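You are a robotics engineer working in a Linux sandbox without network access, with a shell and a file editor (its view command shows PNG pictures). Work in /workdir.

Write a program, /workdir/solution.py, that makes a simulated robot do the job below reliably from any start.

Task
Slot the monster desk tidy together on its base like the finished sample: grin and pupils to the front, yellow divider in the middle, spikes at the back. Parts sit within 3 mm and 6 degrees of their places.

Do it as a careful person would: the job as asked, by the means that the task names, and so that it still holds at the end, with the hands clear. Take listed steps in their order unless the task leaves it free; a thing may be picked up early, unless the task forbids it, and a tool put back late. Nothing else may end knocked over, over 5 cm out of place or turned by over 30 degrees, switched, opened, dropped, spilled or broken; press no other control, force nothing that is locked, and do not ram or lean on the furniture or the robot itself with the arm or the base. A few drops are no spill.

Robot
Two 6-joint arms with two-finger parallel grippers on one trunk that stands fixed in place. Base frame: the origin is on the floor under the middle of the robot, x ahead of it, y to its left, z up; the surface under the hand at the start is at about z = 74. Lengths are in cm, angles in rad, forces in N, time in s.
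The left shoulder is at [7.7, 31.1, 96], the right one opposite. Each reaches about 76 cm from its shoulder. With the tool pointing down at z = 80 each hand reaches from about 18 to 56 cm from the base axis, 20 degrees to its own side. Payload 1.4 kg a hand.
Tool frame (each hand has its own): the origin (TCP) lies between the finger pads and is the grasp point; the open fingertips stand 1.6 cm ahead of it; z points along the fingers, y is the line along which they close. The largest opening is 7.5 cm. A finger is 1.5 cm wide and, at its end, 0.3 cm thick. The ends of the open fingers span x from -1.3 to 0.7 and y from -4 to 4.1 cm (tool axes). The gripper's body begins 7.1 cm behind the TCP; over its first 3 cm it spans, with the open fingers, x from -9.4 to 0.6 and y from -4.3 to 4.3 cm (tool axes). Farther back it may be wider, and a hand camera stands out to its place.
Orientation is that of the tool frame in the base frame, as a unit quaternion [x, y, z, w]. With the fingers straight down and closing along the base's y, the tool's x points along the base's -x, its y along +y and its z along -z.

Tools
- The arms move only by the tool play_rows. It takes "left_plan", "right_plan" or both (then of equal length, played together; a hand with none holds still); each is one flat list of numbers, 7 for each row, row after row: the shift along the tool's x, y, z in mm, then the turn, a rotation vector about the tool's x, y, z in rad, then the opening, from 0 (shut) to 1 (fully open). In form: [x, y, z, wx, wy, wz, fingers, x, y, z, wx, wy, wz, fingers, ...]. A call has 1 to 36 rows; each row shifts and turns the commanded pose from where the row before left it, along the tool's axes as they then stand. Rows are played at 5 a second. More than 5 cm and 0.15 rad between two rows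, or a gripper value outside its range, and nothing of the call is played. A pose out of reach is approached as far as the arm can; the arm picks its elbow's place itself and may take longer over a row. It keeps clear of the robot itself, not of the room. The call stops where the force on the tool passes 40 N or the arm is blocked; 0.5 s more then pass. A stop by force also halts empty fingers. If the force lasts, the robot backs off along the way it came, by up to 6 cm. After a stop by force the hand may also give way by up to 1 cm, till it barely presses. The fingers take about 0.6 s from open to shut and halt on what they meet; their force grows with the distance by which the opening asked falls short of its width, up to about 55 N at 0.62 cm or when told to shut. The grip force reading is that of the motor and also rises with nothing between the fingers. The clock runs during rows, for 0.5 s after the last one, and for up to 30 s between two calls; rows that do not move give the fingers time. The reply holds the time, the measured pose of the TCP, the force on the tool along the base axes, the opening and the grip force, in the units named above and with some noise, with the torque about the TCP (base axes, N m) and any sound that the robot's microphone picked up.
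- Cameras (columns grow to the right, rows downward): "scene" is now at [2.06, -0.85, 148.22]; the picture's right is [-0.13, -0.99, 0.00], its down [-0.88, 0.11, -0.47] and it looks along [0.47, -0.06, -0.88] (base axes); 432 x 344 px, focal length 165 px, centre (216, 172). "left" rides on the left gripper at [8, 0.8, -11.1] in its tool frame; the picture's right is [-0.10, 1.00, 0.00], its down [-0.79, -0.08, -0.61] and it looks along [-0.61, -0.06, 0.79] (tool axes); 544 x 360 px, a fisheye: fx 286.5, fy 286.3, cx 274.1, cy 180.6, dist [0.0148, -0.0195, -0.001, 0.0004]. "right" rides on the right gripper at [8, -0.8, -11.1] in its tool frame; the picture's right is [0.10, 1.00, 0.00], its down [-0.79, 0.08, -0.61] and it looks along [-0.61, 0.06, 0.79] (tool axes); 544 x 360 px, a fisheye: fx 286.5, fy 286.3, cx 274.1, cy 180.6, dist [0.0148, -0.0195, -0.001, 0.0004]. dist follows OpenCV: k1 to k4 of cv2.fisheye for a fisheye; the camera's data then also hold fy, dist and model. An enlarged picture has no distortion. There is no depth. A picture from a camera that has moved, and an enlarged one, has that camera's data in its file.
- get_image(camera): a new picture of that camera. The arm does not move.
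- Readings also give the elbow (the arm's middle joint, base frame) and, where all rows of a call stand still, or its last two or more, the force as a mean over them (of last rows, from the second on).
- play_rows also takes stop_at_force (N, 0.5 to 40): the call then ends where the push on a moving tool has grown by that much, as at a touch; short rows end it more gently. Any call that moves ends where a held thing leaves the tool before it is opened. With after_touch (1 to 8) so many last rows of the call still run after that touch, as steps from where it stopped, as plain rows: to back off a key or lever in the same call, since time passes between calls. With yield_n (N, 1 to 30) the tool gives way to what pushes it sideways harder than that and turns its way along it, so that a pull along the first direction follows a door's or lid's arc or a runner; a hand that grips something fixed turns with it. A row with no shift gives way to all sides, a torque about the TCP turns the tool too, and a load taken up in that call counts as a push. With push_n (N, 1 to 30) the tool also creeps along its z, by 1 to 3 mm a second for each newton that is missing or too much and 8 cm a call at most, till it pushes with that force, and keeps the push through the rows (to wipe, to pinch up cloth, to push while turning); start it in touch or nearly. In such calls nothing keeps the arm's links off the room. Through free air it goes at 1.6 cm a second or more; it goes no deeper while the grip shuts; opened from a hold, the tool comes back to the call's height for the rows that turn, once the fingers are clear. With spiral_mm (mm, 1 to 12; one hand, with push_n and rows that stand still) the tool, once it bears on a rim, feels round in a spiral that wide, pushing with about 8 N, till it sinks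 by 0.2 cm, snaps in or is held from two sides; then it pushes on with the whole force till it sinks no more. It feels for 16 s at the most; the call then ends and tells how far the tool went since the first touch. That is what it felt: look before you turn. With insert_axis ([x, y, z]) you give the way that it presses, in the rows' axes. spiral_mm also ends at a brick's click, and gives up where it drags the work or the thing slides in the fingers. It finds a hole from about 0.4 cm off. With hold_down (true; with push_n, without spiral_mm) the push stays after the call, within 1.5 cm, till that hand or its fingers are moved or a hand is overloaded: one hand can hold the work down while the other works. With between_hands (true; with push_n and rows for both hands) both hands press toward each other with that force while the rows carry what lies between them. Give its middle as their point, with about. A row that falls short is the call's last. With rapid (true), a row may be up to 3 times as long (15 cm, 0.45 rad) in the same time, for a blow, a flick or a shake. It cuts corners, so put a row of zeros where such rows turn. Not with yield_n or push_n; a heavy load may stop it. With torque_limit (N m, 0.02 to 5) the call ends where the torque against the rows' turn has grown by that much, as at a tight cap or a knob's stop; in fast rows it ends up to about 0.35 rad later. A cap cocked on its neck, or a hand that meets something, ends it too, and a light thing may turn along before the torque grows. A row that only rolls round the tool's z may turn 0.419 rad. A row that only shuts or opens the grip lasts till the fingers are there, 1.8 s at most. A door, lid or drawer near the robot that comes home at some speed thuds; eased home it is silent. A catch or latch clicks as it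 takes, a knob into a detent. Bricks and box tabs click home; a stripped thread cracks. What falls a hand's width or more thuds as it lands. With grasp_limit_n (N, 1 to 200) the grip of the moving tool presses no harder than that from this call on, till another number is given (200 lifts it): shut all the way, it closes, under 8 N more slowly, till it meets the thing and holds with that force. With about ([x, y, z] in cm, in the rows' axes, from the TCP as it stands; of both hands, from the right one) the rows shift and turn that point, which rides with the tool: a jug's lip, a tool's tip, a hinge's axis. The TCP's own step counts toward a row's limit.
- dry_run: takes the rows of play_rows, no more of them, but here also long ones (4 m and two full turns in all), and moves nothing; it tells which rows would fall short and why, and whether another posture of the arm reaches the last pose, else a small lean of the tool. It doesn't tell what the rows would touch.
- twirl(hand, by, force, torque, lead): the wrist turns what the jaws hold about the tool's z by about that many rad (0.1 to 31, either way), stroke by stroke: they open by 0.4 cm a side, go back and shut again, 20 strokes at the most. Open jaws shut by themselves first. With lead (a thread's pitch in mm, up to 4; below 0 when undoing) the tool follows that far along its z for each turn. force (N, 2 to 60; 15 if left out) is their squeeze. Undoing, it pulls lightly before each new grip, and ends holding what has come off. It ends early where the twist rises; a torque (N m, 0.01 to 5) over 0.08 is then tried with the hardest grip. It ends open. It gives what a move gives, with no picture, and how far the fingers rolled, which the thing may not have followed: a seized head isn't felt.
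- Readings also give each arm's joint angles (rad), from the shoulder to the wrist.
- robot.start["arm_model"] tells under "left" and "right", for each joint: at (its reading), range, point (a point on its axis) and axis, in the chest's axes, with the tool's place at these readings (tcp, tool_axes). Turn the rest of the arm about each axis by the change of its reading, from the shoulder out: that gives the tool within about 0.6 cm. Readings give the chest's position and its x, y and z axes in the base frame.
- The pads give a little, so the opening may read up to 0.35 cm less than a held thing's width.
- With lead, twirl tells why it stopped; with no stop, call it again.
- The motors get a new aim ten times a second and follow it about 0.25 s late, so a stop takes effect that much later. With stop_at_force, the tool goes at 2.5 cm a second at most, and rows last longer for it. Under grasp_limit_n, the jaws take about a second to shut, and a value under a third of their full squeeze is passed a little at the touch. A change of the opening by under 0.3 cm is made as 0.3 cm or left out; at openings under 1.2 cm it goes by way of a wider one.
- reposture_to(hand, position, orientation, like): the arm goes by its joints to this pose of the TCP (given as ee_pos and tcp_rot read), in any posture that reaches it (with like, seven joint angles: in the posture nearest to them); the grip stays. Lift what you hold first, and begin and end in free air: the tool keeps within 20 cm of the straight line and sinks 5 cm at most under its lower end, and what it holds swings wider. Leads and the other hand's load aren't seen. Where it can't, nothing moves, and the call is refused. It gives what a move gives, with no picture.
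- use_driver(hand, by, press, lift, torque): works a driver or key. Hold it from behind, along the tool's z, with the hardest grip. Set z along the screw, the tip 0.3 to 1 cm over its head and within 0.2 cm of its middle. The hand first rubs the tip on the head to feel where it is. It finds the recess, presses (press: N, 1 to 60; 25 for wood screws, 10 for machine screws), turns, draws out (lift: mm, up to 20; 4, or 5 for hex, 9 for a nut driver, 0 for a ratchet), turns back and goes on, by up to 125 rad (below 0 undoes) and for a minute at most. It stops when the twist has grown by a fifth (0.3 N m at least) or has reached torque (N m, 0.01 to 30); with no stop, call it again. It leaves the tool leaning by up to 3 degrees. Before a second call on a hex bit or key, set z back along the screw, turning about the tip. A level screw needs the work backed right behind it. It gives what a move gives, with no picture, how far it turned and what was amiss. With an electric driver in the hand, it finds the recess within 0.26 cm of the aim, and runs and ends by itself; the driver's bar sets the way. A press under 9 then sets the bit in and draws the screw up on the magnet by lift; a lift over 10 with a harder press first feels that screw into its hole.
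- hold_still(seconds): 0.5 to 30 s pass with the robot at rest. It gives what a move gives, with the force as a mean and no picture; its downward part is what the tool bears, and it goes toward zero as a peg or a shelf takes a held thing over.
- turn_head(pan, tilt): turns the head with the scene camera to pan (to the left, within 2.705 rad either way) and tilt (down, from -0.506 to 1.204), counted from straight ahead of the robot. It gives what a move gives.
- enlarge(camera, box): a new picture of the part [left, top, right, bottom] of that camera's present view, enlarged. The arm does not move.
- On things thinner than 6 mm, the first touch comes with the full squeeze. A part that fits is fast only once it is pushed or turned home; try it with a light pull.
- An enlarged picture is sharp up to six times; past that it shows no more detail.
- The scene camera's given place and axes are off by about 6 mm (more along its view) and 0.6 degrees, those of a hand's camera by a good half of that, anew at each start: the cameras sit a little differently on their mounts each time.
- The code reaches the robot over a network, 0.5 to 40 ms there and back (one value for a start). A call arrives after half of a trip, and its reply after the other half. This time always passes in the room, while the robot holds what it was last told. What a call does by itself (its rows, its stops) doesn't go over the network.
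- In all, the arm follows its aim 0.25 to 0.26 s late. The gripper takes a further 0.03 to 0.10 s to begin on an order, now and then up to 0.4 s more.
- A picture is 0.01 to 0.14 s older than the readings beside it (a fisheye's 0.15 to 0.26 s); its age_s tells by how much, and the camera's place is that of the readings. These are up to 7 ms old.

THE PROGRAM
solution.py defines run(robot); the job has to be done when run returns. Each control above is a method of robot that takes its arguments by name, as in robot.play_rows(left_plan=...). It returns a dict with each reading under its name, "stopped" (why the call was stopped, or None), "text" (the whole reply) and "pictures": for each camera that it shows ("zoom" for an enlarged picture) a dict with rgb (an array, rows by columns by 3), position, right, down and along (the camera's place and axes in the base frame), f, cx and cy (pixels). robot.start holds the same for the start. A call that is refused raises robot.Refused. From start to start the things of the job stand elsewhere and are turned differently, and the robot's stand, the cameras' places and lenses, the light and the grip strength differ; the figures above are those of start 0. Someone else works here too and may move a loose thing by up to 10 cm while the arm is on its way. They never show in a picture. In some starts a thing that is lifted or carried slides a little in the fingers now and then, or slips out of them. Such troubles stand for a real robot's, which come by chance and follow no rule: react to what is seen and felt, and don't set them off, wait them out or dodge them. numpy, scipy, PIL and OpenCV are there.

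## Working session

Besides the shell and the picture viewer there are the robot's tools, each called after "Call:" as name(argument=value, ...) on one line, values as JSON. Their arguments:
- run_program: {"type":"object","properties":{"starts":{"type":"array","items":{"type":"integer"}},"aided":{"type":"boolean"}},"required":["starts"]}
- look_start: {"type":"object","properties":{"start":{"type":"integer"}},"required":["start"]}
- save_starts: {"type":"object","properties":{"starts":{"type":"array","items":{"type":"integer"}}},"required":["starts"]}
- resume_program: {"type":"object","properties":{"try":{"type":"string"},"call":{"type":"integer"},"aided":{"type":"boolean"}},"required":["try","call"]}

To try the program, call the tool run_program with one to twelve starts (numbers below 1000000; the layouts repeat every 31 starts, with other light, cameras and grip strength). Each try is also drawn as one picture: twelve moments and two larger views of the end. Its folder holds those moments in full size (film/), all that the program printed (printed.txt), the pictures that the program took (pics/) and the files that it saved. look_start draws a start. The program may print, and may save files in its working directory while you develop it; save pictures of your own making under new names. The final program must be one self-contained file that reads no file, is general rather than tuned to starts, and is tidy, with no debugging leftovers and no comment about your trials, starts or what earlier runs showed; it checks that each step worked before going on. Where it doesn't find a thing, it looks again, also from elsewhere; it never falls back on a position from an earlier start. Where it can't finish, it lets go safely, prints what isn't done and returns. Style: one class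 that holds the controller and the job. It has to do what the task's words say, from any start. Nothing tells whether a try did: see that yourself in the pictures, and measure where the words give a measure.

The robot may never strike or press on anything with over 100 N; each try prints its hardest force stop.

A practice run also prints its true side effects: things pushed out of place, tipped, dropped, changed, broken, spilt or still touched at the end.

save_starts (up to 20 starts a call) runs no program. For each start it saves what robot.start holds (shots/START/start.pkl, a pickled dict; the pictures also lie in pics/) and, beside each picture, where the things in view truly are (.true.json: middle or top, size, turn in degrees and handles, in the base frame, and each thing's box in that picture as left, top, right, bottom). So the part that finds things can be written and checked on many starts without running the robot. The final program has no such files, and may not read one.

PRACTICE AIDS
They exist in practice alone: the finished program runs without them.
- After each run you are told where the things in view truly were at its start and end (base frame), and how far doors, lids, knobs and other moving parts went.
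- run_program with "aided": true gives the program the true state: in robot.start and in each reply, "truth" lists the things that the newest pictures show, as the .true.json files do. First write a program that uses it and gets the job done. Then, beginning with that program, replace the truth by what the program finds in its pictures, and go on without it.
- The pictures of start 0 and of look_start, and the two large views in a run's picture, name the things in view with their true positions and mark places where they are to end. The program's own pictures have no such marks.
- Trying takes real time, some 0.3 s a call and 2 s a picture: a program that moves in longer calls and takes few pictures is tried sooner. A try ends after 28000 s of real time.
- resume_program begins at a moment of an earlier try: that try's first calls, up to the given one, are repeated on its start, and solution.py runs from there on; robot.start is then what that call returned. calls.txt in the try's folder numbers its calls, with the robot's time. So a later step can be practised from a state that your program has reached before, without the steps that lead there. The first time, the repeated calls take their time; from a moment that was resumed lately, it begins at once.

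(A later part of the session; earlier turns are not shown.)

```bash
cd /workdir; cat src/30_vision.py src/40_survey.py
```

```text
    # ---------------------------------------------------------------- pictures

    @staticmethod
    def camera_pose(picture):
        return frame(picture["right"], picture["down"], picture["along"], picture["position"])

    def balance(self, view, camera, image):
        """The picture with its camera's colour cast, as seen on the grey board, taken out."""
        grid = np.stack(np.meshgrid(np.arange(-34, 35, 1.5), np.arange(-12, 13, 1.5), [0.1]), -1)
        points = place(self.board.pose if self.board else WORK_AREA, grid.reshape(-1, 3))
        points = points[self.in_view(view, points)]
        points = points[~self.hidden(points, view.pose[:3, 3], self.bodies + self.grippers())]
        if len(points) > 40:
            colours = self.sample(image, self.project(view, points)[None])[0] + 1
            usable = (colours.max(axis=1) < 245) & (colours.min(axis=1) > 35)
            usable &= colours[:, 2] / colours[:, 0] > np.percentile(colours[:, 2] / colours[:, 0], 20)
            if usable.sum() > 25:
                cast = np.median(unit(colours[usable]), axis=0)
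                self.cast[camera] = cast / cast.mean()
        return (image / self.cast[camera]).astype(np.float32)

    def make_view(self, camera, rgb, focal, centre, pose=None):
        """A white-balanced picture with its camera and a colour class for each pixel."""
        holder = camera if camera in HANDS else None
        view = Record(focal=focal, centre=np.asarray(centre) - 0.5, size=np.array(rgb.shape[1::-1]),
                      distances={}, holder=holder, anchor=pose,
                      slot=self.arms[camera].slot[12:] if holder else self.head_slot)
        self.refresh(view)
        view.image = self.balance(view, camera, cv2.GaussianBlur(np.float32(rgb), (0, 0), 0.8))
        hue, depth, _ = cv2.split(cv2.cvtColor(view.image, cv2.COLOR_RGB2HSV))
        view.label = np.select(
            [(hue > 248) & (hue < 315) & (depth > 0.13), depth < 0.16,
             (hue > 10) & (hue < 33) & (depth > 0.66), (hue > 33) & (hue < 64) & (depth > 0.57),
             (hue > 64) & (hue < 140) & (depth > 0.3), (hue > 15) & (hue < 75)],
            [PURPLE, GREY, ORANGE, YELLOW, GREEN, WOOD], UNKNOWN).astype(np.uint8)
        return view

    @staticmethod
    def project(view, points):
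        local = place(inverse(view.pose), points)
        return view.centre + view.focal * local[..., :2] / np.maximum(local[..., 2:], 0.5)

    def in_view(self, view, points):
        pixels = self.project(view, points)
        return (((pixels > 4) & (pixels < view.size - 5)).all(axis=-1)
                & ((points - view.pose[:3, 3]) @ view.pose[:3, 2] > 3))

    @staticmethod
    def unproject(view, pixels, height):
        """Where the rays through these pixels meet a level plane."""
        flat = (np.asarray(pixels, float) - view.centre) / view.focal
        rays = np.concatenate([flat, np.ones_like(flat[..., :1])], axis=-1) @ view.pose[:3, :3].T
        return view.pose[:3, 3] + rays * (height - view.pose[2, 3]) / np.minimum(rays[..., 2:], -0.1)

    @staticmethod
    def sample(image, pixels, method=cv2.INTER_LINEAR):
        return cv2.remap(image, pixels.astype(np.float32), None, method,
                         borderMode=cv2.BORDER_REPLICATE)

    @staticmethod
    def hidden(points, camera, bodies, colours=None):
        """Which points have a body, or one of their colour, between them and the camera."""
        blocked = np.zeros(len(points), bool)
        for body in bodies:
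            back = inverse(body.pose)
            starts = place(back, points)
            rays = place(back, camera) - starts
            nearest = np.clip(dot(body.shape.middle - starts, rays) / dot(rays, rays), 0, 1)
            near = length(starts + nearest[:, None] * rays - body.shape.middle) < body.shape.radius
            near = np.flatnonzero(near & ~blocked)
            for piece in body.shape.solids if len(near) else ():
                normals, offsets = piece.planes[:, :3], piece.planes[:, 3]
                height = starts[near] @ normals.T + offsets + 0.015
                slope = rays[near] @ normals.T + 1e-12
                enter = np.where(slope < 0, -height / slope, 0).max(axis=1)
                leave = np.where(slope > 0, -height / slope, 1).min(axis=1)
                alike = colours is None or colours[near] == piece.colour
                blocked[near] |= (np.maximum(enter, 0) < np.minimum(leave, 1)) & alike
        return blocked

    def outline(self, view, body, alone=False):
        """The spots of a body's silhouette and dark marks that stand out in the view."""
        edges, camera = body.shape.edges, view.pose[:3, 3]
        sight = unit(place(inverse(body.pose), camera) - edges[:, :3])
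        first, second = dot(sight, edges[:, 6:9]), dot(sight, edges[:, 9:12])
        keep = np.where(edges[:, 13] > 0, first > 0.2, first * second < 0)
        edges = edges[keep & (np.abs(dot(sight, edges[:, 3:6])) < 0.98)]
        edges = edges[self.in_view(view, place(body.pose, edges[:, :3]))]
        screens = [body] + [other for other in self.bodies + self.grippers()
                            if not alone and other is not body and other.kind != "room"]
        edges = edges[~self.hidden(place(body.pose, edges[:, :3]), camera, screens)]
        pixels, normals, _ = self.trace(view, body.pose, edges)
        beyond = self.unproject(view, pixels + 3 * normals, TABLE_Z)
        return edges[(edges[:, 13] > 0) | ~self.hidden(beyond, camera, screens, edges[:, 12])]

    def trace(self, view, pose, edges):
        """The pixels of outline spots, their outward normals and their flow with the pose."""
        pose = inverse(view.pose) @ pose
        local = place(pose, edges[:, :3])
        depth = np.maximum(local[:, 2:], 0.5)
        slopes = pose[:2, :3] - (local[:, :2] / depth)[..., None] * pose[2, :3]
        slopes = slopes * (view.focal / depth)[..., None]
        outward = edges[:, 9:12] + edges[:, 6:9] * (1 - edges[:, 13:])
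        normals = unit(dot(slopes, edges[:, None, 3:6]))[:, ::-1] * (1, -1)
        normals *= np.where(dot(normals, dot(slopes, outward[:, None])) < 0, -1, 1)[:, None]
        flow = np.concatenate([slopes, np.cross(edges[:, None, :3], slopes)], axis=-1)
        return view.centre + view.focal * local[:, :2] / depth, normals, flow

    def find_edges(self, view, edges, pixels, normals, span):
        """How far out along its normal each spot's edge lies, and how clear it is."""
        steps = np.arange(-span - 3, span + 4)
        grid = pixels[:, None] + normals[:, None] * steps[:, None]
        aside = normals[:, None, ::-1] * (1.2, -1.2)
        profile = sum(self.sample(view.image, grid + k * aside) for k in (-1, 0, 1)) / 3
        change = profile[:, 2:] - profile[:, :-2]
        colour, mark = edges[:, 12:13].astype(int), edges[:, 13:] > 0
        repaint = length(change - dot(change, TINTS[colour])[..., None] * TINTS[colour])
        strength = np.where(mark, np.maximum(-change.mean(-1), 0), repaint)
        own = self.sample(view.label, grid, cv2.INTER_NEAREST) == colour
        hue, depth, _ = cv2.split(cv2.cvtColor(profile, cv2.COLOR_RGB2HSV))
        pale = own | (np.abs(hue - HUES[colour]) < 14) & (depth > 0.2)
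        before, here, after = strength[:, 1:-3], strength[:, 2:-2], strength[:, 3:-1]
        inside = pale[:, :-6] | pale[:, 1:-5] | (colour == GREY)
        outside = own[:, 6:] & ~mark & (colour != GREY)
        clarity = here / (here + 8) * ((here >= before) & (here > after) & (here > 2.5))
        clarity = clarity * np.where(inside, 1, 0.15) * np.where(outside, 0.08, 1)
        clarity *= here / (here.max(axis=1, keepdims=True) + 1e-6) * 0.5 + 0.5
        best = np.argmax(clarity * np.exp(-0.5 * (steps[3:-3] / span) ** 2), axis=1)
        before, here, after, clarity = (values[np.arange(len(best)), best]
                                        for values in (before, here, after, clarity))
        bend = np.minimum(before - 2 * here + after, -1e-6)
        return best - span + np.clip(0.5 * (before - after) / bend, -0.5, 0.5), clarity

    @staticmethod
    def edge_distances(view, colour, mark):
        """For eight directions, each pixel's distance from such an edge facing that way."""
        if (colour, mark) not in view.distances:
            if mark or colour == GREY:
                paint = np.log(view.image[..., 2 - mark] + 20) * (1.6 if mark else 4.0)
            else:
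                paint = (view.label == colour).astype(np.float32)
            paint = cv2.GaussianBlur(paint, (0, 0), 1.0)
            slopes = [cv2.Sobel(paint, cv2.CV_32F, *order) for order in ((1, 0), (0, 1))]
            ridge = cv2.Canny(*((slope * 100).astype(np.int16) for slope in slopes), 50, 90,
                              L2gradient=True) > 0
            facing = np.arctan2(-slopes[1], -slopes[0])
            maps = []
            for way in np.arange(8) * np.pi / 4:
                accord = np.cos(facing - way)
                accord = np.abs(accord) if colour == GREY and not mark else accord
                maps.append(cv2.distanceTransform((~ridge | (accord < 0.83)).astype(np.uint8),
                                                  cv2.DIST_L2, 3))
            view.distances[colour, mark] = np.minimum(maps, 999)
        return view.distances[colour, mark]

    def nearness(self, view, edges, pixels, normals, reach):
        """For sets of pixels, the share of the spots that have a like edge within reach."""
        columns, rows = np.moveaxis(np.clip(pixels + 0.5, 0, view.size - 1).astype(int), -1, 0)
        ways = np.round(np.arctan2(normals[:, 1], normals[:, 0]) * 4 / np.pi).astype(int) % 8
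        distance = np.zeros(rows.shape, np.float32)
        for colour, mark in np.unique(edges[:, 12:].astype(int), axis=0):
            mine = (edges[:, 12:] == (colour, mark)).all(axis=1)
            maps = self.edge_distances(view, GREY if mark else colour, mark)
            distance[:, mine] = maps[ways[mine], rows[:, mine], columns[:, mine]]
        return (1 / (1 + (distance / reach) ** 2)).mean(axis=1)

    def search(self, view, bodies):
        """Shifts the estimate, within its doubt, till the outlines lie near their edges."""
        root, columns = np.linalg.cholesky(self.covariance), []
        for body in bodies:
            edges = self.outline(view, body)
            pixels, normals, flow = self.trace(view, body.pose, edges)
            columns.append((edges, pixels, normals, flow @ self.relative_motion(body, view) @ root))
        columns = [np.concatenate(column) for column in zip(*columns)]
        edges, pixels, normals, flow = (column[::len(column) // 220 + 1] for column in columns)
        if len(edges) < 12:
            return
        rows = (normals[:, None] @ flow)[:, 0]
        sizes, ways = np.linalg.eigh(rows.T @ rows / len(rows))
        sizes, ways = np.sqrt(np.abs(sizes[:-8:-1])) + 1e-6, ways.T[:-8:-1]
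        flow, best, spread = flow @ ways.T, np.zeros((1, len(ways))), 1.6 * sizes[0]
        while spread > 2.5:
            trials = best[self.random.integers(len(best), size=900)]
            trials = trials + self.random.normal(size=trials.shape) * np.minimum(1.4, spread / sizes)
            trials = np.vstack([best, trials])
            moved = pixels + np.moveaxis(flow @ trials.T, -1, 0)
            score = self.nearness(view, edges, moved, normals, max(spread / 2.5, 2.0))
            best = trials[np.argsort(0.004 * dot(trials, trials) - score)[:10]]
            spread *= 0.65
        self.estimate += root @ ways.T @ best[0]
        self.refresh(view, bodies)

    def fit(self, view, bodies):
        """Folds a view of these bodies into the estimate.

        Each body is left with the number of its spots in view and the share that was found.
        """
        prior, stiffness = self.estimate.copy(), np.linalg.inv(self.covariance)
        self.refresh(view, bodies)
        self.search(view, bodies)
        for span in (7, 5, 3, 3):
            matches = []
            for body in bodies:
                if span > 3:
                    body.spots, body.support = self.outline(view, body), 0.0
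                if len(body.spots) > 5:
                    pixels, normals, _ = self.trace(view, body.pose, body.spots)
                    offsets, clarity = self.find_edges(view, body.spots, pixels, normals, span)
                    matches.append((body, pixels + offsets[:, None] * normals, clarity,
                                    self.relative_motion(body, view)))
            for scale in (span / 3, span / 5):
                normal, pull = stiffness.copy(), stiffness @ (prior - self.estimate)
                for body, goals, clarity, motion in matches:
                    pixels, normals, flow = self.trace(view, body.pose, body.spots)
                    near = 1.0 + 0.03 * length(flow[:, 0, :3])
                    error, rows = dot(goals - pixels, normals), (normals[:, None] @ flow)[:, 0]
                    weighted = rows.T * clarity / (1 + (error / scale) ** 2)
                    gain = motion.T @ inverse(np.eye(6) + weighted @ rows * MODEL_DOUBT ** 2)
                    normal += gain @ weighted @ rows @ motion
                    pull += gain @ weighted @ error
                    clear = clarity > np.where(body.spots[:, 12] == GREY, 0.35, 0.12)
                    body.support = np.mean((np.abs(error) < near) & clear)
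                self.estimate += np.linalg.solve(normal, pull)
                self.refresh(view, bodies)
        spread = np.linalg.inv(normal)
        self.covariance = (spread + spread.T) / 2

    def snapshot(self):
        return self.estimate.copy(), self.covariance.copy()

    def restore(self, snapshot, view=None):
        self.estimate, self.covariance = (values.copy() for values in snapshot)
        self.refresh(view)

    # ---------------------------------------------------------------- finding things

    def head_view(self, middle, size):
        """Enlarged head pictures of an area of the table, joined into one view from above."""
        picture = self.read(self.robot.get_image(camera="scene"))["pictures"]["scene"]
        head, (height, width) = self.camera_pose(picture), picture["rgb"].shape[:2]
        lens = Record(pose=head, focal=picture["f"], centre=np.array([picture["cx"], picture["cy"]]))
        above = Record(pose=frame(-Y, -X, -Z, head[:3, 3]), centre=np.zeros(2),
                       focal=MAP_SCALE * (head[2, 3] - BOARD_Z))
        extent = (np.array(size[::-1]) * MAP_SCALE).astype(int)
        above.centre = extent / 2 - self.project(above, [*middle[:2], BOARD_Z])
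        grid = np.stack(np.meshgrid(*(np.arange(count) + 0.5 for count in extent)), axis=-1)
        ground = self.unproject(above, grid, BOARD_Z)
        rays = (self.project(lens, ground) - lens.centre) / lens.focal
        mosaic = np.float32(self.sample(picture["rgb"], rays * lens.focal + lens.centre - 0.5))
        tile = np.array([0.54, 0.43]) * lens.focal
        pixels = rays.reshape(-1, 2) * lens.focal + lens.centre
        low, high = np.percentile(pixels, (1, 99), axis=0)
        starts = [np.linspace(a, b - c, int(np.ceil((b - a) / c - 0.1)))
                  for a, b, c in zip(low, high, tile)]
        for corner in itertools.product(*starts):
            corner = np.clip(corner, 0, (width, height) - tile - 0.01)
            reply = self.robot.enlarge(camera="scene", box=[*corner, *(corner + tile)])
            zoom = self.read(reply)["pictures"]["zoom"]
            spots = rays * zoom["f"] + (zoom["cx"] - 0.5, zoom["cy"] - 0.5)
            covered = ((spots > 0) & (spots < np.array(zoom["rgb"].shape[1::-1]) - 1)).all(axis=-1)
            sharp = self.sample(zoom["rgb"], spots, cv2.INTER_CUBIC)[covered]
            if covered.any():
                mosaic[covered] = sharp * np.median((mosaic[covered] + 1) / (sharp + 1.0))
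        return self.make_view("scene", mosaic, above.focal, above.centre, above.pose)

    def covered(self, view, bodies, margin):
        """The pixels that these bodies fill, with a margin in pixels."""
        mask = np.zeros(view.label.shape, np.uint8)
        for body in bodies:
            for piece in body.shape.solids:
                pixels = self.project(view, place(body.pose, piece.corners))
                cv2.fillConvexPoly(mask, cv2.convexHull(np.round(pixels).astype(np.int32)), 1)
        return cv2.dilate(mask, np.ones((2 * margin + 1,) * 2, np.uint8)) > 0

    def blobs(self, view, mask, height):
        """Where the larger patches of a mask lie if they are at that height, the largest first."""
        mask = cv2.morphologyEx(mask.astype(np.uint8), cv2.MORPH_OPEN, np.ones((3, 3), np.uint8))
        _, _, stats, centres = cv2.connectedComponentsWithStats(mask)
        spots = self.unproject(view, centres[1:], height)
        areas = stats[1:, 4] * ((spots - view.pose[:3, 3]) @ view.pose[:3, 2] / view.focal) ** 2
        return [spots[i] for i in np.argsort(-areas)[:8] if areas[i] > 4]

    def guesses(self, view, body, rests, spot, radius):
        """Scored poses of a body near a spot, one for each way of resting and heading."""
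        pixel = length(view.pose[:3, 3] - spot) / view.focal
        pitch = max(radius / 28, 2 * pixel)
        line = np.arange(-radius, radius + pitch / 2, pitch)
        offsets, found = np.stack(np.meshgrid(line, line, [0]), axis=-1).reshape(-1, 3), []
        for rest in rests:
            body.pose = shift(*(spot - place(rest, body.shape.middle))[:2]) @ rest
            edges = self.outline(view, body, alone=radius > 4)
            if len(edges) > 12:
                share, edges = min(1, len(edges) / 30), edges[::len(edges) // 90 + 1]
                pixels, normals, flow = self.trace(view, body.pose, edges)
                moved = pixels + np.moveaxis(flow[..., :3] @ rest[:3, :3].T @ offsets.T, -1, 0)
                score = self.nearness(view, edges, moved, normals, max(2.0, pitch / pixel))
                found.append((share * score.max(), shift(*offsets[score.argmax()]) @ body.pose))
        return found

    def discover(self, view, body, guesses, doubts, trials=4, least=0.5):
        """Fits the best guesses in turn and keeps the one that the view bears out best."""
        before, results = self.snapshot(), []
        for _, pose in sorted(guesses, key=lambda guess: -guess[0])[:trials]:
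            self.assume(body, pose, doubts(pose))
            self.fit(view, [body])
            merit = (body.support - 0.35) * np.sqrt(len(body.spots))
            results.append((merit, body.support, pose, self.snapshot()))
            self.restore(before, view)
        merit, support, pose, after = max(results, key=lambda result: result[0], default=[0] * 4)
        if support < least or merit < 1.5:
            return False
        body.anchor, body.holder, body.support = pose, None, support
        self.bodies.append(body)
        self.restore(after, view)
        return True

    @staticmethod
    def headings(rest, step, end=360):
        return [turn(Z * (angle - 90) * DEGREE) @ rest for angle in np.arange(0, end, step)]

    @staticmethod
    def resting(cm, degrees, sink=0.03, lean=0.3):
        """The doubts of a thing that rests on something level, as a function of its pose."""
        return lambda pose: np.kron(np.eye(2), np.abs(pose[:3, :3].T)) @ doubt(
            (cm, cm, sink), (lean, lean, degrees))

    def find_set_up(self, view):
        """Finds the sample, the panels in their stands, the base and the board."""
        upright, known = shift(z=BOARD_Z), [body.kind for body in self.bodies]
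        colours = {"sample": ORANGE, **PANEL_COLOURS}
        for kind in ("sample", "side", "side", "spiked", "divider", "face"):
            if kind in known:
                known.remove(kind)
                continue
            body = self.new_body(kind)
            free = ~self.covered(view, self.landmarks(), 3)
            rests = self.headings(upright, 10, 360 if kind in ("sample", "face") else 180)
            spots = self.blobs(view, (view.label == colours[kind]) & free, BOARD_Z + 5)[:3]
            guesses = [guess for spot in spots for guess in self.guesses(
                view, body, rests, spot, 10 if kind == "sample" else 5)]
            if self.discover(view, body, guesses, self.resting(0.6, 5)) and kind != "sample":
                stand = self.new_body("stand")
                self.assume(stand, body.pose, doubt(0.1, 0.5))
                self.bodies.append(stand)
        if self.bodies and not self.base:
            base = self.new_body("base")
            spot = np.mean([body.pose[:3, 3] for body in self.bodies], axis=0)
            rests = self.headings(turn(-Z * np.pi / 2) @ upright, 10, 180)
            guesses = self.guesses(view, base, rests, spot, 22)
            if self.discover(view, base, guesses, self.resting(0.8, 5, 0.01, 0.05)):
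                self.base, self.board = base, self.new_body("board")
                self.assume(self.board, base.pose, doubt((1.5, 1.5, 0.01), (0.02, 0.02, 0.5)))
                self.bodies.append(self.board)
                self.fit(view, self.landmarks())
                self.fit(view, [self.board])
                self.bodies.append(Record(kind="room", shape=SHAPES["room"], holder=None, slot=None,
                                          anchor=self.board.pose, pose=self.board.pose))

    def follow_base(self, view):
        """Finds the base again, with all that stands on it, should it have been moved."""
        before = self.snapshot()
        for cm in (0.02, 1.5, 5, 5, 5, 5):
            self.jostle(cm, 3 * cm)
            self.fit(view, self.assembly())
            if self.base.support > 0.5:
                return
            self.restore(before, view)
        raise Trouble("the base is not to be seen")

    def white_spots(self, view, known, scale):
        """Where patches that might be loose eyes lie, the likeliest first."""
        blue = np.clip(view.image[..., 2], 0, 255).astype(np.uint8)
        blue[known] = np.median(blue)
        contrast = blue / (cv2.medianBlur(blue, min(int(4 * scale), 120) * 2 + 1) + 8.0)
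        white = (view.label == GREY) & (contrast > 1.08) & ~known
        white = cv2.morphologyEx(white.astype(np.uint8), cv2.MORPH_OPEN,
                                 np.ones((int(0.5 * scale) + 1,) * 2, np.uint8))
        _, patches, stats, centres = cv2.connectedComponentsWithStats(white)
        found = [((contrast[patches == i].mean() - 1) * min(area / 5, 1, 12 / area), i)
                 for i, area in enumerate(stats[:, 4] / scale ** 2) if i and 1 < area < 30]
        return [self.unproject(view, centres[i], BOARD_Z + 1.2) for _, i in sorted(found, reverse=True)]

    def hints(self, view, kind):
        """Spots near the board at which the view shows what may be an unknown part of this kind."""
        scale = view.focal * max(-view.pose[2, 2], 0.3) / (view.pose[2, 3] - BOARD_Z)
        if kind == "eye":
            known = self.landmarks() + self.named("eye") + self.grippers()
            spots = self.white_spots(view, self.covered(view, known, int(0.7 * scale)), scale)
        else:
            known = self.covered(view, self.named("sample", kind), int(0.7 * scale))
            spots = self.blobs(view, (view.label == PANEL_COLOURS[kind]) & ~known, BOARD_Z + 2)
        return [spot for spot in spots
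                if (np.abs(place(inverse(self.board.pose), spot)) < (54, 24, 9)).all()]

    def floor_heights(self, spot, margin):
        """The heights of the surfaces within a margin of a spot."""
        outside = (np.abs(place(inverse(self.board.pose), spot)) - self.board.shape.high)[:2].max()
        return [height for height, there in ((BOARD_Z, outside < margin), (TABLE_Z, outside > -margin))
                if there]

    @staticmethod
    def grounded(body, pose, height):
        """The pose, raised or lowered till the body touches a level surface."""
        lowest = place(pose, np.vstack([piece.corners for piece in body.shape.solids]))[:, 2].min()
        return shift(z=height - lowest) @ pose

    def pupil_seen(self, view, eye):
        """Turns an eye's estimate so that its pupil is where the view shows it, if it does."""
        facing = unit(place(inverse(eye.pose), view.pose[:3, 3]) - EYE_MIDDLE * Z)[1]
        ring = np.array([(np.cos(a), 0, np.sin(a)) for a in np.arange(12) * np.pi / 6])
        middle = np.array([0, np.sign(facing) * EYE_THICKNESS / 2, 1.44])
        points = place(eye.pose, middle + np.vstack([0.45 * ring, 1.05 * ring]))
        if abs(facing) < 0.3 or self.hidden(points, view.pose[:3, 3], self.bodies + self.grippers()).sum() > 6:
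            return False
        inner, outer = self.sample(view.image, self.project(view, points).reshape(2, -1, 2))[..., 1]
        if (np.mean(inner < 0.9 * outer) > 0.6) != (facing < 0):
            self.assume(eye, eye.pose @ HALF_TURN, doubt(0.1, 2), eye.holder)
        return True

    def make_out(self, view, kind):
        """A so far unknown part of this kind that a close view shows, or None."""
        ways, radius, doubts = ((EYE_RESTS, 1.6, self.resting(0.3, 8, 0.05, 1.5)) if kind == "eye"
                                else (PANEL_RESTS, 3.9, self.resting(0.7, 8, 0.7, 8)))
        for spot in self.hints(view, kind)[:2]:
            body = self.new_body(kind)
            rests = [self.grounded(body, pose, height) for height in self.floor_heights(spot, 1.5)
                     for way in ways for pose in self.headings(way, 15)]
            if self.discover(view, body, self.guesses(view, body, rests, spot, radius), doubts, 10, 0.6):
                return body
        return None

    def look_for(self, kind, spots):
        """Looks closely at one spot after another till no part of this kind is missing."""
        box = SHAPES[kind].radius * block((-1, 1), (-1, 1), (0, 0.3)).corners
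        for spot in spots:
            if not self.missing(kind):
                break
            if all(length(body.pose[:3, 3] - spot) > 3.5 for body in self.named(kind)):
                view = self.view_of(spot + 0.6 * box, [(-0.5, 0, 1)], 300)
                self.observe(view)
                body = self.make_out(view, kind)
                if body:
                    self.examine(body)

    def missing(self, kind):
        return len(self.named(kind)) < sum(name == kind for name, _ in SEATS.values())

    def examine(self, body):
        """Looks at a part from two sides; one that is not there is forgotten."""
        self.unsettle(body, 0.15, 2.0)
        seen = False
        for axis in (1,) if body.kind == "eye" else (1, 0):
            way = body.pose[:3, axis]
            view = self.view_of(place(body.pose, body.shape.box.corners), [Z + way, Z - way])
            self.observe(view, body)
            seen |= body.support > 0.55 and (body.kind != "eye" or self.pupil_seen(view, body))
        if not seen:
            self.forget(body)

    def review(self, view):
        """Folds a view in and examines each part that it does not bear out."""
        self.observe(view)
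        for body in [body for body in self.named("eye", *PANEL_COLOURS)
                     if not body.holder and len(body.spots) > 20 and body.support < 0.5]:
            self.examine(body)

    def view_of(self, points, towards, least=200):
        """Brings a hand's camera to where it sees these points, and takes a picture."""
        for hand in sorted(HANDS, key=lambda hand: (bool(self.load(hand)), -HANDS[hand] * points[0, 1])):
            self.park(OTHER[hand])
            path = self.way_to_view(hand, points, towards, (20, 25, 33, 44))
            if path is not None:
                self.move(hand, path)
                return self.hand_view(hand, points, least)
        raise Trouble("no camera can be brought to look")
```

```bash
cd /workdir; cat src/50_motion.py src/60_plan.py
```

```text
    # ---------------------------------------------------------------- moving

    def play(self, hand, path=(), opening=None, still=0, **options):
        """Moves an arm by the steps between its reading and these joint readings."""
        arm = self.arms[hand]
        arm.opening = arm.opening if opening is None else opening
        fingers, pose, rows = np.clip(arm.opening / MAX_OPENING, 0, 1), arm.reading, []
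        for goal in arm_chain(hand, np.reshape(path, (-1, 6)))[0]:
            step, pose = gap(np.eye(4), inverse(pose) @ goal), goal
            count = int(max(length(step[:3]) / 4.8, length(step[3:]) / 0.145)) + 1
            step /= count
            rows += [[*10 * step[:3] @ turn(i * step[3:])[:3, :3], *step[3:], fingers]
                     for i in range(count)]
        rows += [[0] * 6 + [fingers]] * still
        for first in range(0, len(rows), 36):
            plan = {hand + "_plan": np.ravel(rows[first:first + 36]).tolist()}
            if self.read(self.robot.play_rows(**plan, **options))["stopped"]:
                return False
        return True

    def move(self, hand, path):
        """Plays a path and makes sure that nothing was met or lost on it."""
        arm, load, free = self.arms[hand], self.load(hand), self.play(hand, path, still=1)
        if not free:
            self.play(hand, still=4)
        if load and arm.width < 0.25:
            self.forget(load)
            raise Trouble(f"the {load.kind} slipped out of the {hand} hand")
        if not free or length(gap(arm.reading, arm_chain(hand, path[-1])[0])[:3]) > 3.5:
            raise Trouble(f"the {hand} hand was stopped on its way")

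    def line(self, hand, goal, pitch=0.7):
        """The joint readings along a straight way to a tool pose."""
        start = self.tool(hand)
        step = gap(start, goal)
        count = int(max(length(step[:3]) / pitch, length(step[3:]) / 0.06)) + 1
        tools = [shift(*share * step[:3]) @ turn(share * step[3:], start[:3, 3]) @ start
                 for share in np.arange(1, count + 1) / count]
        angles, slack = self.solve(hand, np.array(tools))
        if slack.min() < -0.03:
            raise Trouble(f"the {hand} hand cannot reach its goal")
        return angles

    def steer(self, hand, goal, tolerance=0.1, tries=3):
        """Brings the tool to a nearby pose, going by the readings; returns what is left."""
        for attempt in range(tries + 1):
            error = gap(self.tool(hand), goal)
            left = max(length(error[:3]), 8 * length(error[3:]))
            if left < tolerance or attempt == tries:
                return left
            self.move(hand, self.line(hand, goal))

    @staticmethod
    def distances(points, radii, bodies, limit=4.0):
        """For sets of balls, how far each set stays from the bodies, up to a limit."""
        least = np.full(len(points), limit)
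        low, high = points.min(axis=1), points.max(axis=1)
        for body in bodies:
            middle = place(body.pose, body.shape.middle)
            sets = np.flatnonzero(length(np.clip(middle, low, high) - middle)
                                  < body.shape.radius + radii.max() + limit)
            local = place(inverse(body.pose), points[sets])
            apart = np.maximum(body.shape.low - local, local - body.shape.high).max(axis=-1) - radii
            which, ball = np.nonzero(apart < least[sets, None])
            for piece in body.shape.solids if len(which) else ():
                height = (local[which, ball] @ piece.planes[:, :3].T + piece.planes[:, 3]).max(axis=1)
                np.minimum.at(least, sets[which], height - radii[ball])
        return least

    def clearance(self, hand, angles, opening, bodies, others=None, load=None):
        """How far an arm at these joint readings keeps from bodies and from the robot."""
        true = angles + self.estimate[self.arms[hand].slot[:6]]
        tools = self.trunk(hand) @ arm_chain(hand, true)[0]
        probes, balls = gripper_probes(round(opening, 1)), arm_balls(hand, angles)
        if load:
            points = place(inverse(self.tool(hand)) @ load.pose, skin(load.shape.solids, 1.0))
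            probes = np.vstack([probes, np.c_[points, np.zeros(len(points))]])
        gaps = [self.distances(place(tools, probes[:, :3]), probes[:, 3], bodies),
                self.distances(balls[:, 6:11], np.full(5, LINK_RADIUS), bodies),
                (length(balls[:, 9:, :2]) - 8.0).min(axis=1) - LINK_RADIUS,
                (length(balls[:, 11:, None] - balls[:, None, :4]) - HAND_BALLS[:, 3:] - 4.0).min(axis=(1, 2))]
        for other in [self.arms[OTHER[hand]].angles] if others is None else others:
            gaps.append(room_between(balls, arm_balls(OTHER[hand], other[None])[0], KEEP_OUT))
        return np.min(gaps, axis=0)

    def route(self, hand, goal, effort=400):
        """A free path of joint readings to the goal, or None; it is grown from both ends."""
        arm, load = self.arms[hand], self.load(hand)
        bodies, ends = self.besides(load) + [self.arms[OTHER[hand]].gripper], np.array([arm.angles, goal])
        margins = self.clearance(hand, ends, arm.width, bodies, load=load)
        margins = np.minimum(margins - 0.15, 0.7 * margins)
        spots = arm_chain(hand, ends)[0][:, :3, 3]

        def leg(start, end):
            return np.linspace(start, end, int(np.abs((end - start) * JOINT_PACE).max()) + 2)[1:]

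        def free(start, end, care):
            path = leg(start, end)
            away = length(arm_chain(hand, path)[0][:, None, :3, 3] - spots)
            needed = np.minimum((margins + 0.2 * care * np.maximum(away - 1, 0)).min(axis=1), 2 * care)
            parts = [part for part in np.array_split(np.arange(len(path)), 3) if len(part)]
            return all((self.clearance(hand, path[part], arm.width, bodies, load=load)
                        > needed[part]).all() for part in parts)

        trees = [[[end]] for end in ends]
        for count in range(effort):
            tree, others, care = trees[count % 2], trees[1 - count % 2], 1 - count / 700
            branch = tree[self.random.integers(len(tree)) * (self.random.random() < 0.6)]
            if count:
                wildness = min(count / 40, 1) * self.random.random()
                lift = self.random.uniform(2, 10) * (Z + wildness * self.random.normal(size=3))
                stop = arm_angles(hand, shift(*lift) @ arm_chain(hand, branch[-1])[0])[0]
                stop += self.random.normal(0, 0.25 * wildness, 6)
                stop = np.clip(stop, *(JOINT_RANGE + (0.03, -0.03)).T)
                if arm_angles(hand, arm_chain(hand, stop)[0])[1] < 0 or not free(branch[-1], stop, care):
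                    continue
                branch = branch + [stop]
                tree.append(branch)
            other = others[self.random.integers(len(others))]
            if free(branch[-1], other[-1], care):
                stops = (branch + other[::-1])[::1 - count % 2 * 2]
                legs = [leg(start, end) for start, end in zip(stops, stops[1:])]
                return np.vstack([np.vstack([way[:3], way[3:-3:2], way[3:][-3:], way[-1:]])
                                  for way in legs])
        return None

    def withdraw(self, hand):
        """Draws a hand that is among things straight out from them."""
        load, tool = self.load(hand), self.tool(hand)
        angles, slack = self.solve(hand, np.array([
            shift(z=way) @ tool if load else self.backed_off(tool, way) for way in np.arange(0, 12, 0.7)]))
        clear = self.clearance(hand, angles, self.arms[hand].width, self.besides(load), [], load) > 0.6
        count = np.argmax(clear | (slack < 0))
        if count:
            self.move(hand, angles[1:count + 1])

    def travel(self, hand, goal):
        """Takes the tool to a pose by a free path."""
        angles = self.solve(hand, goal)[0]
        if np.abs(angles - self.arms[hand].angles).max() > 0.03:
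            self.withdraw(hand)
            path = self.route(hand, angles)
            if path is None:
                raise Trouble(f"the {hand} hand has no free way")
            self.move(hand, path)

    def park(self, hand):
        if length(self.tool(hand)[:3, 3] - PARKING[hand]) > 4:
            self.travel(hand, shift(*PARKING[hand]) @ TOOL_DOWN)

    # ---------------------------------------------------------------- looking

    def hand_view(self, hand, points, least=200):
        """A hand camera's picture, enlarged round these points."""
        lens = self.arms[hand].lens
        size = np.array(lens["rgb"].shape[1::-1])
        local = place(inverse(self.tool(hand) @ self.eyepoint(hand)), points)
        angles = np.arctan2(length(local[:, :2]), local[:, 2])
        pixels = (lens["cx"], lens["cy"]) + lens["f"] * angles[:, None] * unit(local[:, :2])
        pixels = np.clip(pixels, (50, 0), size - (50, 0))
        low, high = pixels.min(axis=0), pixels.max(axis=0)
        half = np.clip((high - low).max() + 30, least, size[1]) / 2
        middle = np.clip((low + high) / 2, half, size - half)
        box = np.clip(np.round([middle - half, middle + half]), 0, size)
        zoom = self.read(self.robot.enlarge(camera=hand, box=box.ravel().tolist()))["pictures"]["zoom"]
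        return self.make_view(hand, zoom["rgb"], zoom["f"], (zoom["cx"], zoom["cy"]))

    def observe(self, view, focus=None):
        """Folds a view into the estimate; tells whether the body in focus is there.

        Should that body not fit, it is sought in a wider range.
        """
        bodies, before = self.named("eye") + self.landmarks(), self.snapshot()
        self.fit(view, bodies)
        sure = [body for body in bodies if len(body.spots) < 20 or body.support > 0.35]
        if len(sure) < len(bodies):
            self.restore(before, view)
            self.fit(view, sure)
        if focus is None or focus.support > 0.6:
            return True
        count, support, after = len(focus.spots), focus.support, self.snapshot()
        for scale in (1, 3):
            self.restore(before, view)
            self.fit(view, [body for body in sure if body is not focus])
            self.unsettle(focus, 0.35 * scale, 3.5 * scale)
            self.fit(view, [focus])
            if focus.support > max(support + 0.3, 0.65) and len(focus.spots) > 0.6 * count:
                return True
        self.restore(after, view)
        focus.support = support
        return support > 0.3

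    def unsettle(self, body, cm, degrees):
        """Allows for a body having slid between the fingers, or on what it rests on."""
        if body.holder:
            closing = np.abs(body.pose[:3, :3].T @ self.tool(body.holder)[:3, 1])
            self.loosen(body.slot, doubt(cm * (1 - closing), degrees * closing))
        else:
            self.loosen(body.slot, self.resting(cm, degrees, 0.4 * cm, 0.7 * degrees)(body.pose))

    def assembly(self):
        """The base and what stands on it."""
        return [body for body in self.named("base", "eye", *PANEL_COLOURS)
                if not body.holder and length(gap(self.base.pose, body.pose)[:2]) < 6.5]

    def jostle(self, cm, degrees):
        """Allows for the assembly having been pushed, and for unbraced sides having tipped."""
        rates = np.zeros((len(self.estimate), 6))
        for body in self.assembly():
            rates[body.slot] = adjoint(inverse(body.pose) @ self.base.pose)
            if body.kind == "side" and not self.occupant("divider"):
                self.loosen(body.slot, doubt(0, (degrees, 0, 0)))
        self.covariance += rates * doubt((cm, cm, 0), (0, 0, degrees)) ** 2 @ rates.T

    def look(self, hand, body, *more, least=200):
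        corners = np.vstack([place(part.pose, part.shape.box.corners) for part in (body, *more)])
        return self.observe(self.hand_view(hand, corners, least), body)

    def way_to_view(self, hand, points, towards, distances=(24, 29, 37, 46), others=None, margin=2.5):
        """A path to where the camera sees the points from near a given direction, or None."""
        arm, load, spot = self.arms[hand], self.load(hand), points.mean(axis=0)
        headings, pitches = np.meshgrid(np.arange(24) * np.pi / 12, np.arange(18, 85, 13) * DEGREE)
        outward, sideways = arm_plane(headings.ravel())
        sights = link(np.pi / 2 + pitches.ravel(), outward)
        cameras = np.array([frame(side, np.cross(sight, side), sight, spot)
                            for sight, side in zip(sights, sideways)])
        mounts = np.array([shift(z=-distance) @ turn(Z * roll * np.pi / 6) @ turn(-X * aim * DEGREE)
                           @ inverse(self.eyepoint(hand)) for distance in distances
                           for roll in range(12) for aim in (10, 20)])
        tools = (cameras[:, None] @ mounts).reshape(-1, 4, 4)
        angles, slack = self.solve(hand, tools)
        turned = np.arccos(np.clip(-sights @ unit(np.array(towards)).T, -1, 1)).min(axis=1)
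        costs = np.repeat(turned, len(mounts)) + 0.06 * length(angles - arm.angles)
        costs += np.tile(0.015 * length(mounts[:, :3, 3]), len(cameras))
        order = [i for i in np.argsort(costs) if slack[i] > 0.25]
        screens, found, tries = self.besides(load) + [self.arms[OTHER[hand]].gripper], [], 0
        riders = [(body.shape, inverse(self.tool(hand)) @ body.pose) for body in (arm.gripper, load) if body]
        for first in range(0, len(order), 50):
            batch = np.array(order[first:first + 50])
            for i in batch[self.clearance(hand, angles[batch], arm.width, screens, others, load) > margin]:
                own = [Record(shape=outer, pose=tools[i] @ pose) for outer, pose in riders]
                camera = (tools[i] @ self.eyepoint(hand))[:3, 3]
                found.append((costs[i] + 2 * self.hidden(points, camera, screens + own).mean(), i))
            while found and (len(found) > 120 or min(found)[0] < costs[batch[-1]] or len(batch) < 50):
                best, tries = min(found)[1], tries + 1
                path = self.route(hand, angles[best], 60)
                if path is not None or tries > 8:
                    return path
                found = [entry for entry in found if length(angles[entry[1]] - angles[best]) > 0.5]
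        return None

    # ---------------------------------------------------------------- planning
    # A part goes from station to station. Each station has a cost for each hand and grasp.

    @staticmethod
    def backed_off(tools, distance=4.5):
        """The tool poses from which these are approached: from above, then along the fingers."""
        closing, ahead, tools = tools[..., :3, 1], tools[..., :3, 2], tools.copy()
        upward, straight = Z - closing[..., 2:] * closing, min(distance, 2.0)
        tools[..., :3, 3] += (distance - straight) * unit(upward - ahead) - straight * ahead
        return tools

    @staticmethod
    def holds(grasps, taking=False):
        """The tool's poses in a part's axes while it takes the part, or once it carries it."""
        return np.array([turn(X * grasp.lean, grasp.pose[:3, 3]) @ grasp.pose
                         if taking and grasp.lean else grasp.pose for grasp in grasps])

    def present_grasp(self, body):
        """The number of the grasp that is most like the way in which a part is held."""
        errors = self.holds(GRASPS[body.kind]) - inverse(body.pose) @ self.tool(body.holder)
        return ((errors * (5, 5, 5, 1)) ** 2).sum(axis=(1, 2)).argmin()

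    def station(self, body, pose, rise, action=None):
        """A pose at which a part is left by this action or, without one, is taken."""
        tools, costs = pose @ self.holds(GRASPS[body.kind], taking=not action), []
        corners = np.array([(x, y, z) for x, z in ((-9.6, -5.2), (10.5, -9.7)) for y in (-4, 4)])
        headroom = place(tools, corners)[..., 2].min(axis=1) - TABLE_Z
        for hand in HANDS:
            slack = self.solve(hand, np.array([tools, shift(z=rise) @ tools, self.backed_off(tools)]))[1]
            slack = (slack + [[0], [0.02], [0.04]]).min(axis=0)
            cost = (6 * np.maximum(0.2 - slack, 0) + 50 * np.maximum(0.08 - slack, 0)
                    + 0.12 * np.maximum(6 - headroom, 0) + self.setbacks * self.random.random(len(tools)))
            costs.append(np.where((slack > 0.03) & (headroom > 0), cost, np.inf))
        return Record(pose=pose, tools=tools, costs=np.array(costs), checked=set(), action=action,
                      taker=None)

    @staticmethod
    def in_hand(body, side, index):
        """The station of a part that one hand holds by this grasp."""
        costs = np.full((2, len(GRASPS[body.kind])), np.inf)
        costs[side, index] = 0
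        return Record(costs=costs, checked={(side, index)})

    def origin(self, body):
        if body.holder:
            return self.in_hand(body, list(HANDS).index(body.holder), self.present_grasp(body))
        return self.station(body, body.pose, LIFT)

    def is_free(self, body, station, side, index):
        """Whether a grasp at a station was checked before; if not, it gets its full cost now."""
        if (side, index) in station.checked:
            return True
        station.checked.add((side, index))
        hand, grasp = list(HANDS)[side], GRASPS[body.kind][index]
        if station.taker:
            if self.meeting(body, hand, grasp.pose, station.taker) is None:
                station.costs[side, index] = np.inf
            return False
        tools = np.array([self.backed_off(station.tools[index], back) for back in (0, 1.5, 3, 4.5)])
        least, own = (self.clearance(hand, self.solve(hand, tools)[0], grasp.opening, bodies, []).min()
                      for bodies in (self.besides(body), [Record(shape=body.shape, pose=station.pose)]))
        clear = min(least, own) > (0.1 if grasp.firm else -0.15)
        station.costs[side, index] += 1.5 * max(0.6 - least, 0) if clear else np.inf
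        return False

    def free_spots(self, body, count):
        """Places on the board with room round them and within good reach."""
        grid = np.stack(np.meshgrid(np.arange(-37, 38, 2), np.arange(-12, 13, 2), [0]), -1)
        spots = place(self.board.pose, grid.reshape(-1, 3))
        others = [other for other in self.besides(body) if other.kind not in FURNITURE]
        room = self.distances(spots[:, None] + 1.5 * Z, np.zeros(1), others, 11.0)
        reach = np.min([np.abs(length(spots - SHOULDER * (1, side, 1)) - 40) for side in (1, -1)], axis=0)
        merit, chosen = room - 0.25 * reach, []
        for _ in range(count):
            chosen.append(spots[merit.argmax()])
            merit[length(spots - chosen[-1]) < 14] = -np.inf
        return chosen

    def stopovers(self, body):
        """Pairs of stations at which a part can be set down and taken anew.

        An eye may be let go at a slant, from which it settles by itself.
        """
        pairs, slants = [], np.array([0, 9, -9, 18, -18] if body.kind == "eye" else [0]) * DEGREE
        for spot, way in itertools.product(self.free_spots(body, 3), STEADY_RESTS):
            for rest in self.headings(way, 30):
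                rest = self.grounded(body, shift(*spot) @ rest, BOARD_Z)
                taken = self.station(body, rest, LIFT)
                for slant in slants:
                    pose = self.grounded(body, rest @ turn(X * slant), BOARD_Z)
                    left = self.station(body, pose, LIFT, functools.partial(self.set_down, pose, rest))
                    left.costs += 3.0 - 0.5 * rest[2, 2] + 5 * abs(slant)
                    pairs.append((left, taken))
        return pairs

    def relays(self, body):
        """Pairs of stations at which one hand passes a panel to the other."""
        grasps, pairs = GRASPS[body.kind], []
        balls = place(self.holds(grasps), HAND_BALLS[:, :3])
        for index, grasp in enumerate(grasps):
            if grasp.firm and not grasp.lean:
                room = room_between(balls, balls[index], HAND_BALLS[:, 3])
                for side in (0, 1):
                    costs = np.full((2, len(grasps)), np.inf)
                    costs[side, room > 1] = 2.5 + 0.5 * np.maximum(3 - room[room > 1], 0)
                    pairs.append((Record(costs=costs, checked=set(), taker=grasp,
                                         action=functools.partial(self.hand_over, grasp)),
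                                  self.in_hand(body, 1 - side, index)))
        return pairs

    def meeting(self, body, giver, hold, grasp):
        """A pose in the air at which a held panel can be taken by the other hand, or None."""
        poses = np.tile(np.eye(4), (4000, 1, 1))
        poses[:, :3, :3] = Rotation.from_quat(self.random.normal(size=(len(poses), 4))).as_matrix()
        poses[:, :3, 3] = self.random.uniform((30, -10, 94), (48, 10, 106), (len(poses), 3))
        poses = poses @ shift(*-body.shape.middle)
        angles, slack, merit = {}, 0.35, 0
        for hand, tools in ((giver, poses @ hold), (OTHER[giver], poses @ grasp.pose)):
            angles[hand], margin = self.solve(hand, np.array([tools, self.backed_off(tools)]))
            slack, merit = np.minimum(slack, margin.min(axis=0)), merit - 0.1 * tools[:, 2, 2]
        for i in [i for i in np.argsort(-slack - merit) if slack[i] > 0.12][:20]:
            if all(self.clearance(hand, angles[hand][:, i], grasp.opening, self.besides(body),
                                  angles[OTHER[hand]][:1, i]).min() > 0.8 for hand in HANDS):
                return poses[i]
        return None

    def cheapest(self, body, start, ends, stops=()):
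        """The cost and the first move of the cheapest chain of up to four moves."""
        effort = np.array([[np.inf if self.load(hand) and body.holder != hand else 0] for hand in HANDS])
        effort = effort + [grasp.cost for grasp in GRASPS[body.kind]]

        def best(taken, onward):
            costs = taken.costs + onward.costs
            side, index = divmod(costs.argmin(), costs.shape[1])
            end, later = onward.choices[onward.which[side, index]]
            return costs[side, index], [(taken, end, side, index), *later]

        for _ in range(1500):
            choices, costs = [(end, []) for end in ends], [end.costs for end in ends]
            for level in range(4 if stops else 1):
                onward = Record(choices=choices[:], costs=np.min(costs, 0) + effort,
                                which=np.argmin(costs, 0))
                del choices[len(ends):], costs[len(ends):]
                for left, taken in stops if level < 3 else ():
                    cost, chain = best(taken, onward)
                    if np.isfinite(cost):
                        choices.append((left, chain))
                        costs.append(left.costs + cost)
            cost, chain = best(start, onward)
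            if np.isinf(cost):
                break
            if all([self.is_free(body, station, side, index)
                    for *stations, side, index in chain for station in stations]):
                _, end, side, index = chain[0]
                return Record(cost=cost, body=body, hand=list(HANDS)[side], action=end.action,
                              grasp=GRASPS[body.kind][index])
        return Record(cost=np.inf)

    def plan(self, body, seat):
        """The next move that brings a part nearer to its seat."""
        start = self.origin(body)
        ends = [self.station(body, self.seat_pose(seat) @ way, JOINTS[body.kind][0][0] + 2.5,
                             functools.partial(self.insert, seat, way)) for way in self.ways_round(body)]
        for end in ends:
            end.costs[:, [not grasp.firm for grasp in GRASPS[body.kind]]] = np.inf
        move = self.cheapest(body, start, ends)
        if move.cost > 4:
            stops = self.stopovers(body) if body.kind == "eye" else self.relays(body)
            move = self.cheapest(body, start, ends, stops)
        return move

    @staticmethod
    def ways_round(body):
        return [np.eye(4)] if body.kind in ("face", "eye") else [np.eye(4), HALF_TURN]

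    def seat_pose(self, seat):
        """Where a seat is, going by the base and by how the parts that bear it stand."""
        kind, pose = SEATS[seat]
        bearers = [self.misfit(name).sway for name in JOINTS[kind][1]]
        drift = np.mean(bearers, axis=0) if bearers else np.zeros(3)
        return shift(*np.clip(drift[:2], -0.5, 0.5)) @ self.base.pose @ pose

    def misfit(self, seat):
        """The part nearest to a seat, how far its top is off, and its errors in place and angle."""
        kind, pose = SEATS[seat]
        pose, results = self.base.pose @ pose, [Record(body=None, sway=np.zeros(3), distance=np.inf)]
        for body in self.named(kind):
            results.append(Record(
                body=body, sway=place(body.pose - pose, Z * body.shape.high[2]),
                distance=length(place(body.pose - pose, body.shape.middle)),
                angle=min(length(gap(pose @ way, body.pose)[3:]) for way in self.ways_round(body))))
        return min(results, key=lambda result: result.distance)

    def occupant(self, seat):
        fit = self.misfit(seat)
        return fit.body if fit.distance < 0.25 and fit.angle < 4 * DEGREE and not fit.body.holder else None

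    def loose(self, kind):
        seated = [self.occupant(seat) for seat in SEATS]
        return [body for body in self.named(kind) if not any(body is other for other in seated)]
```

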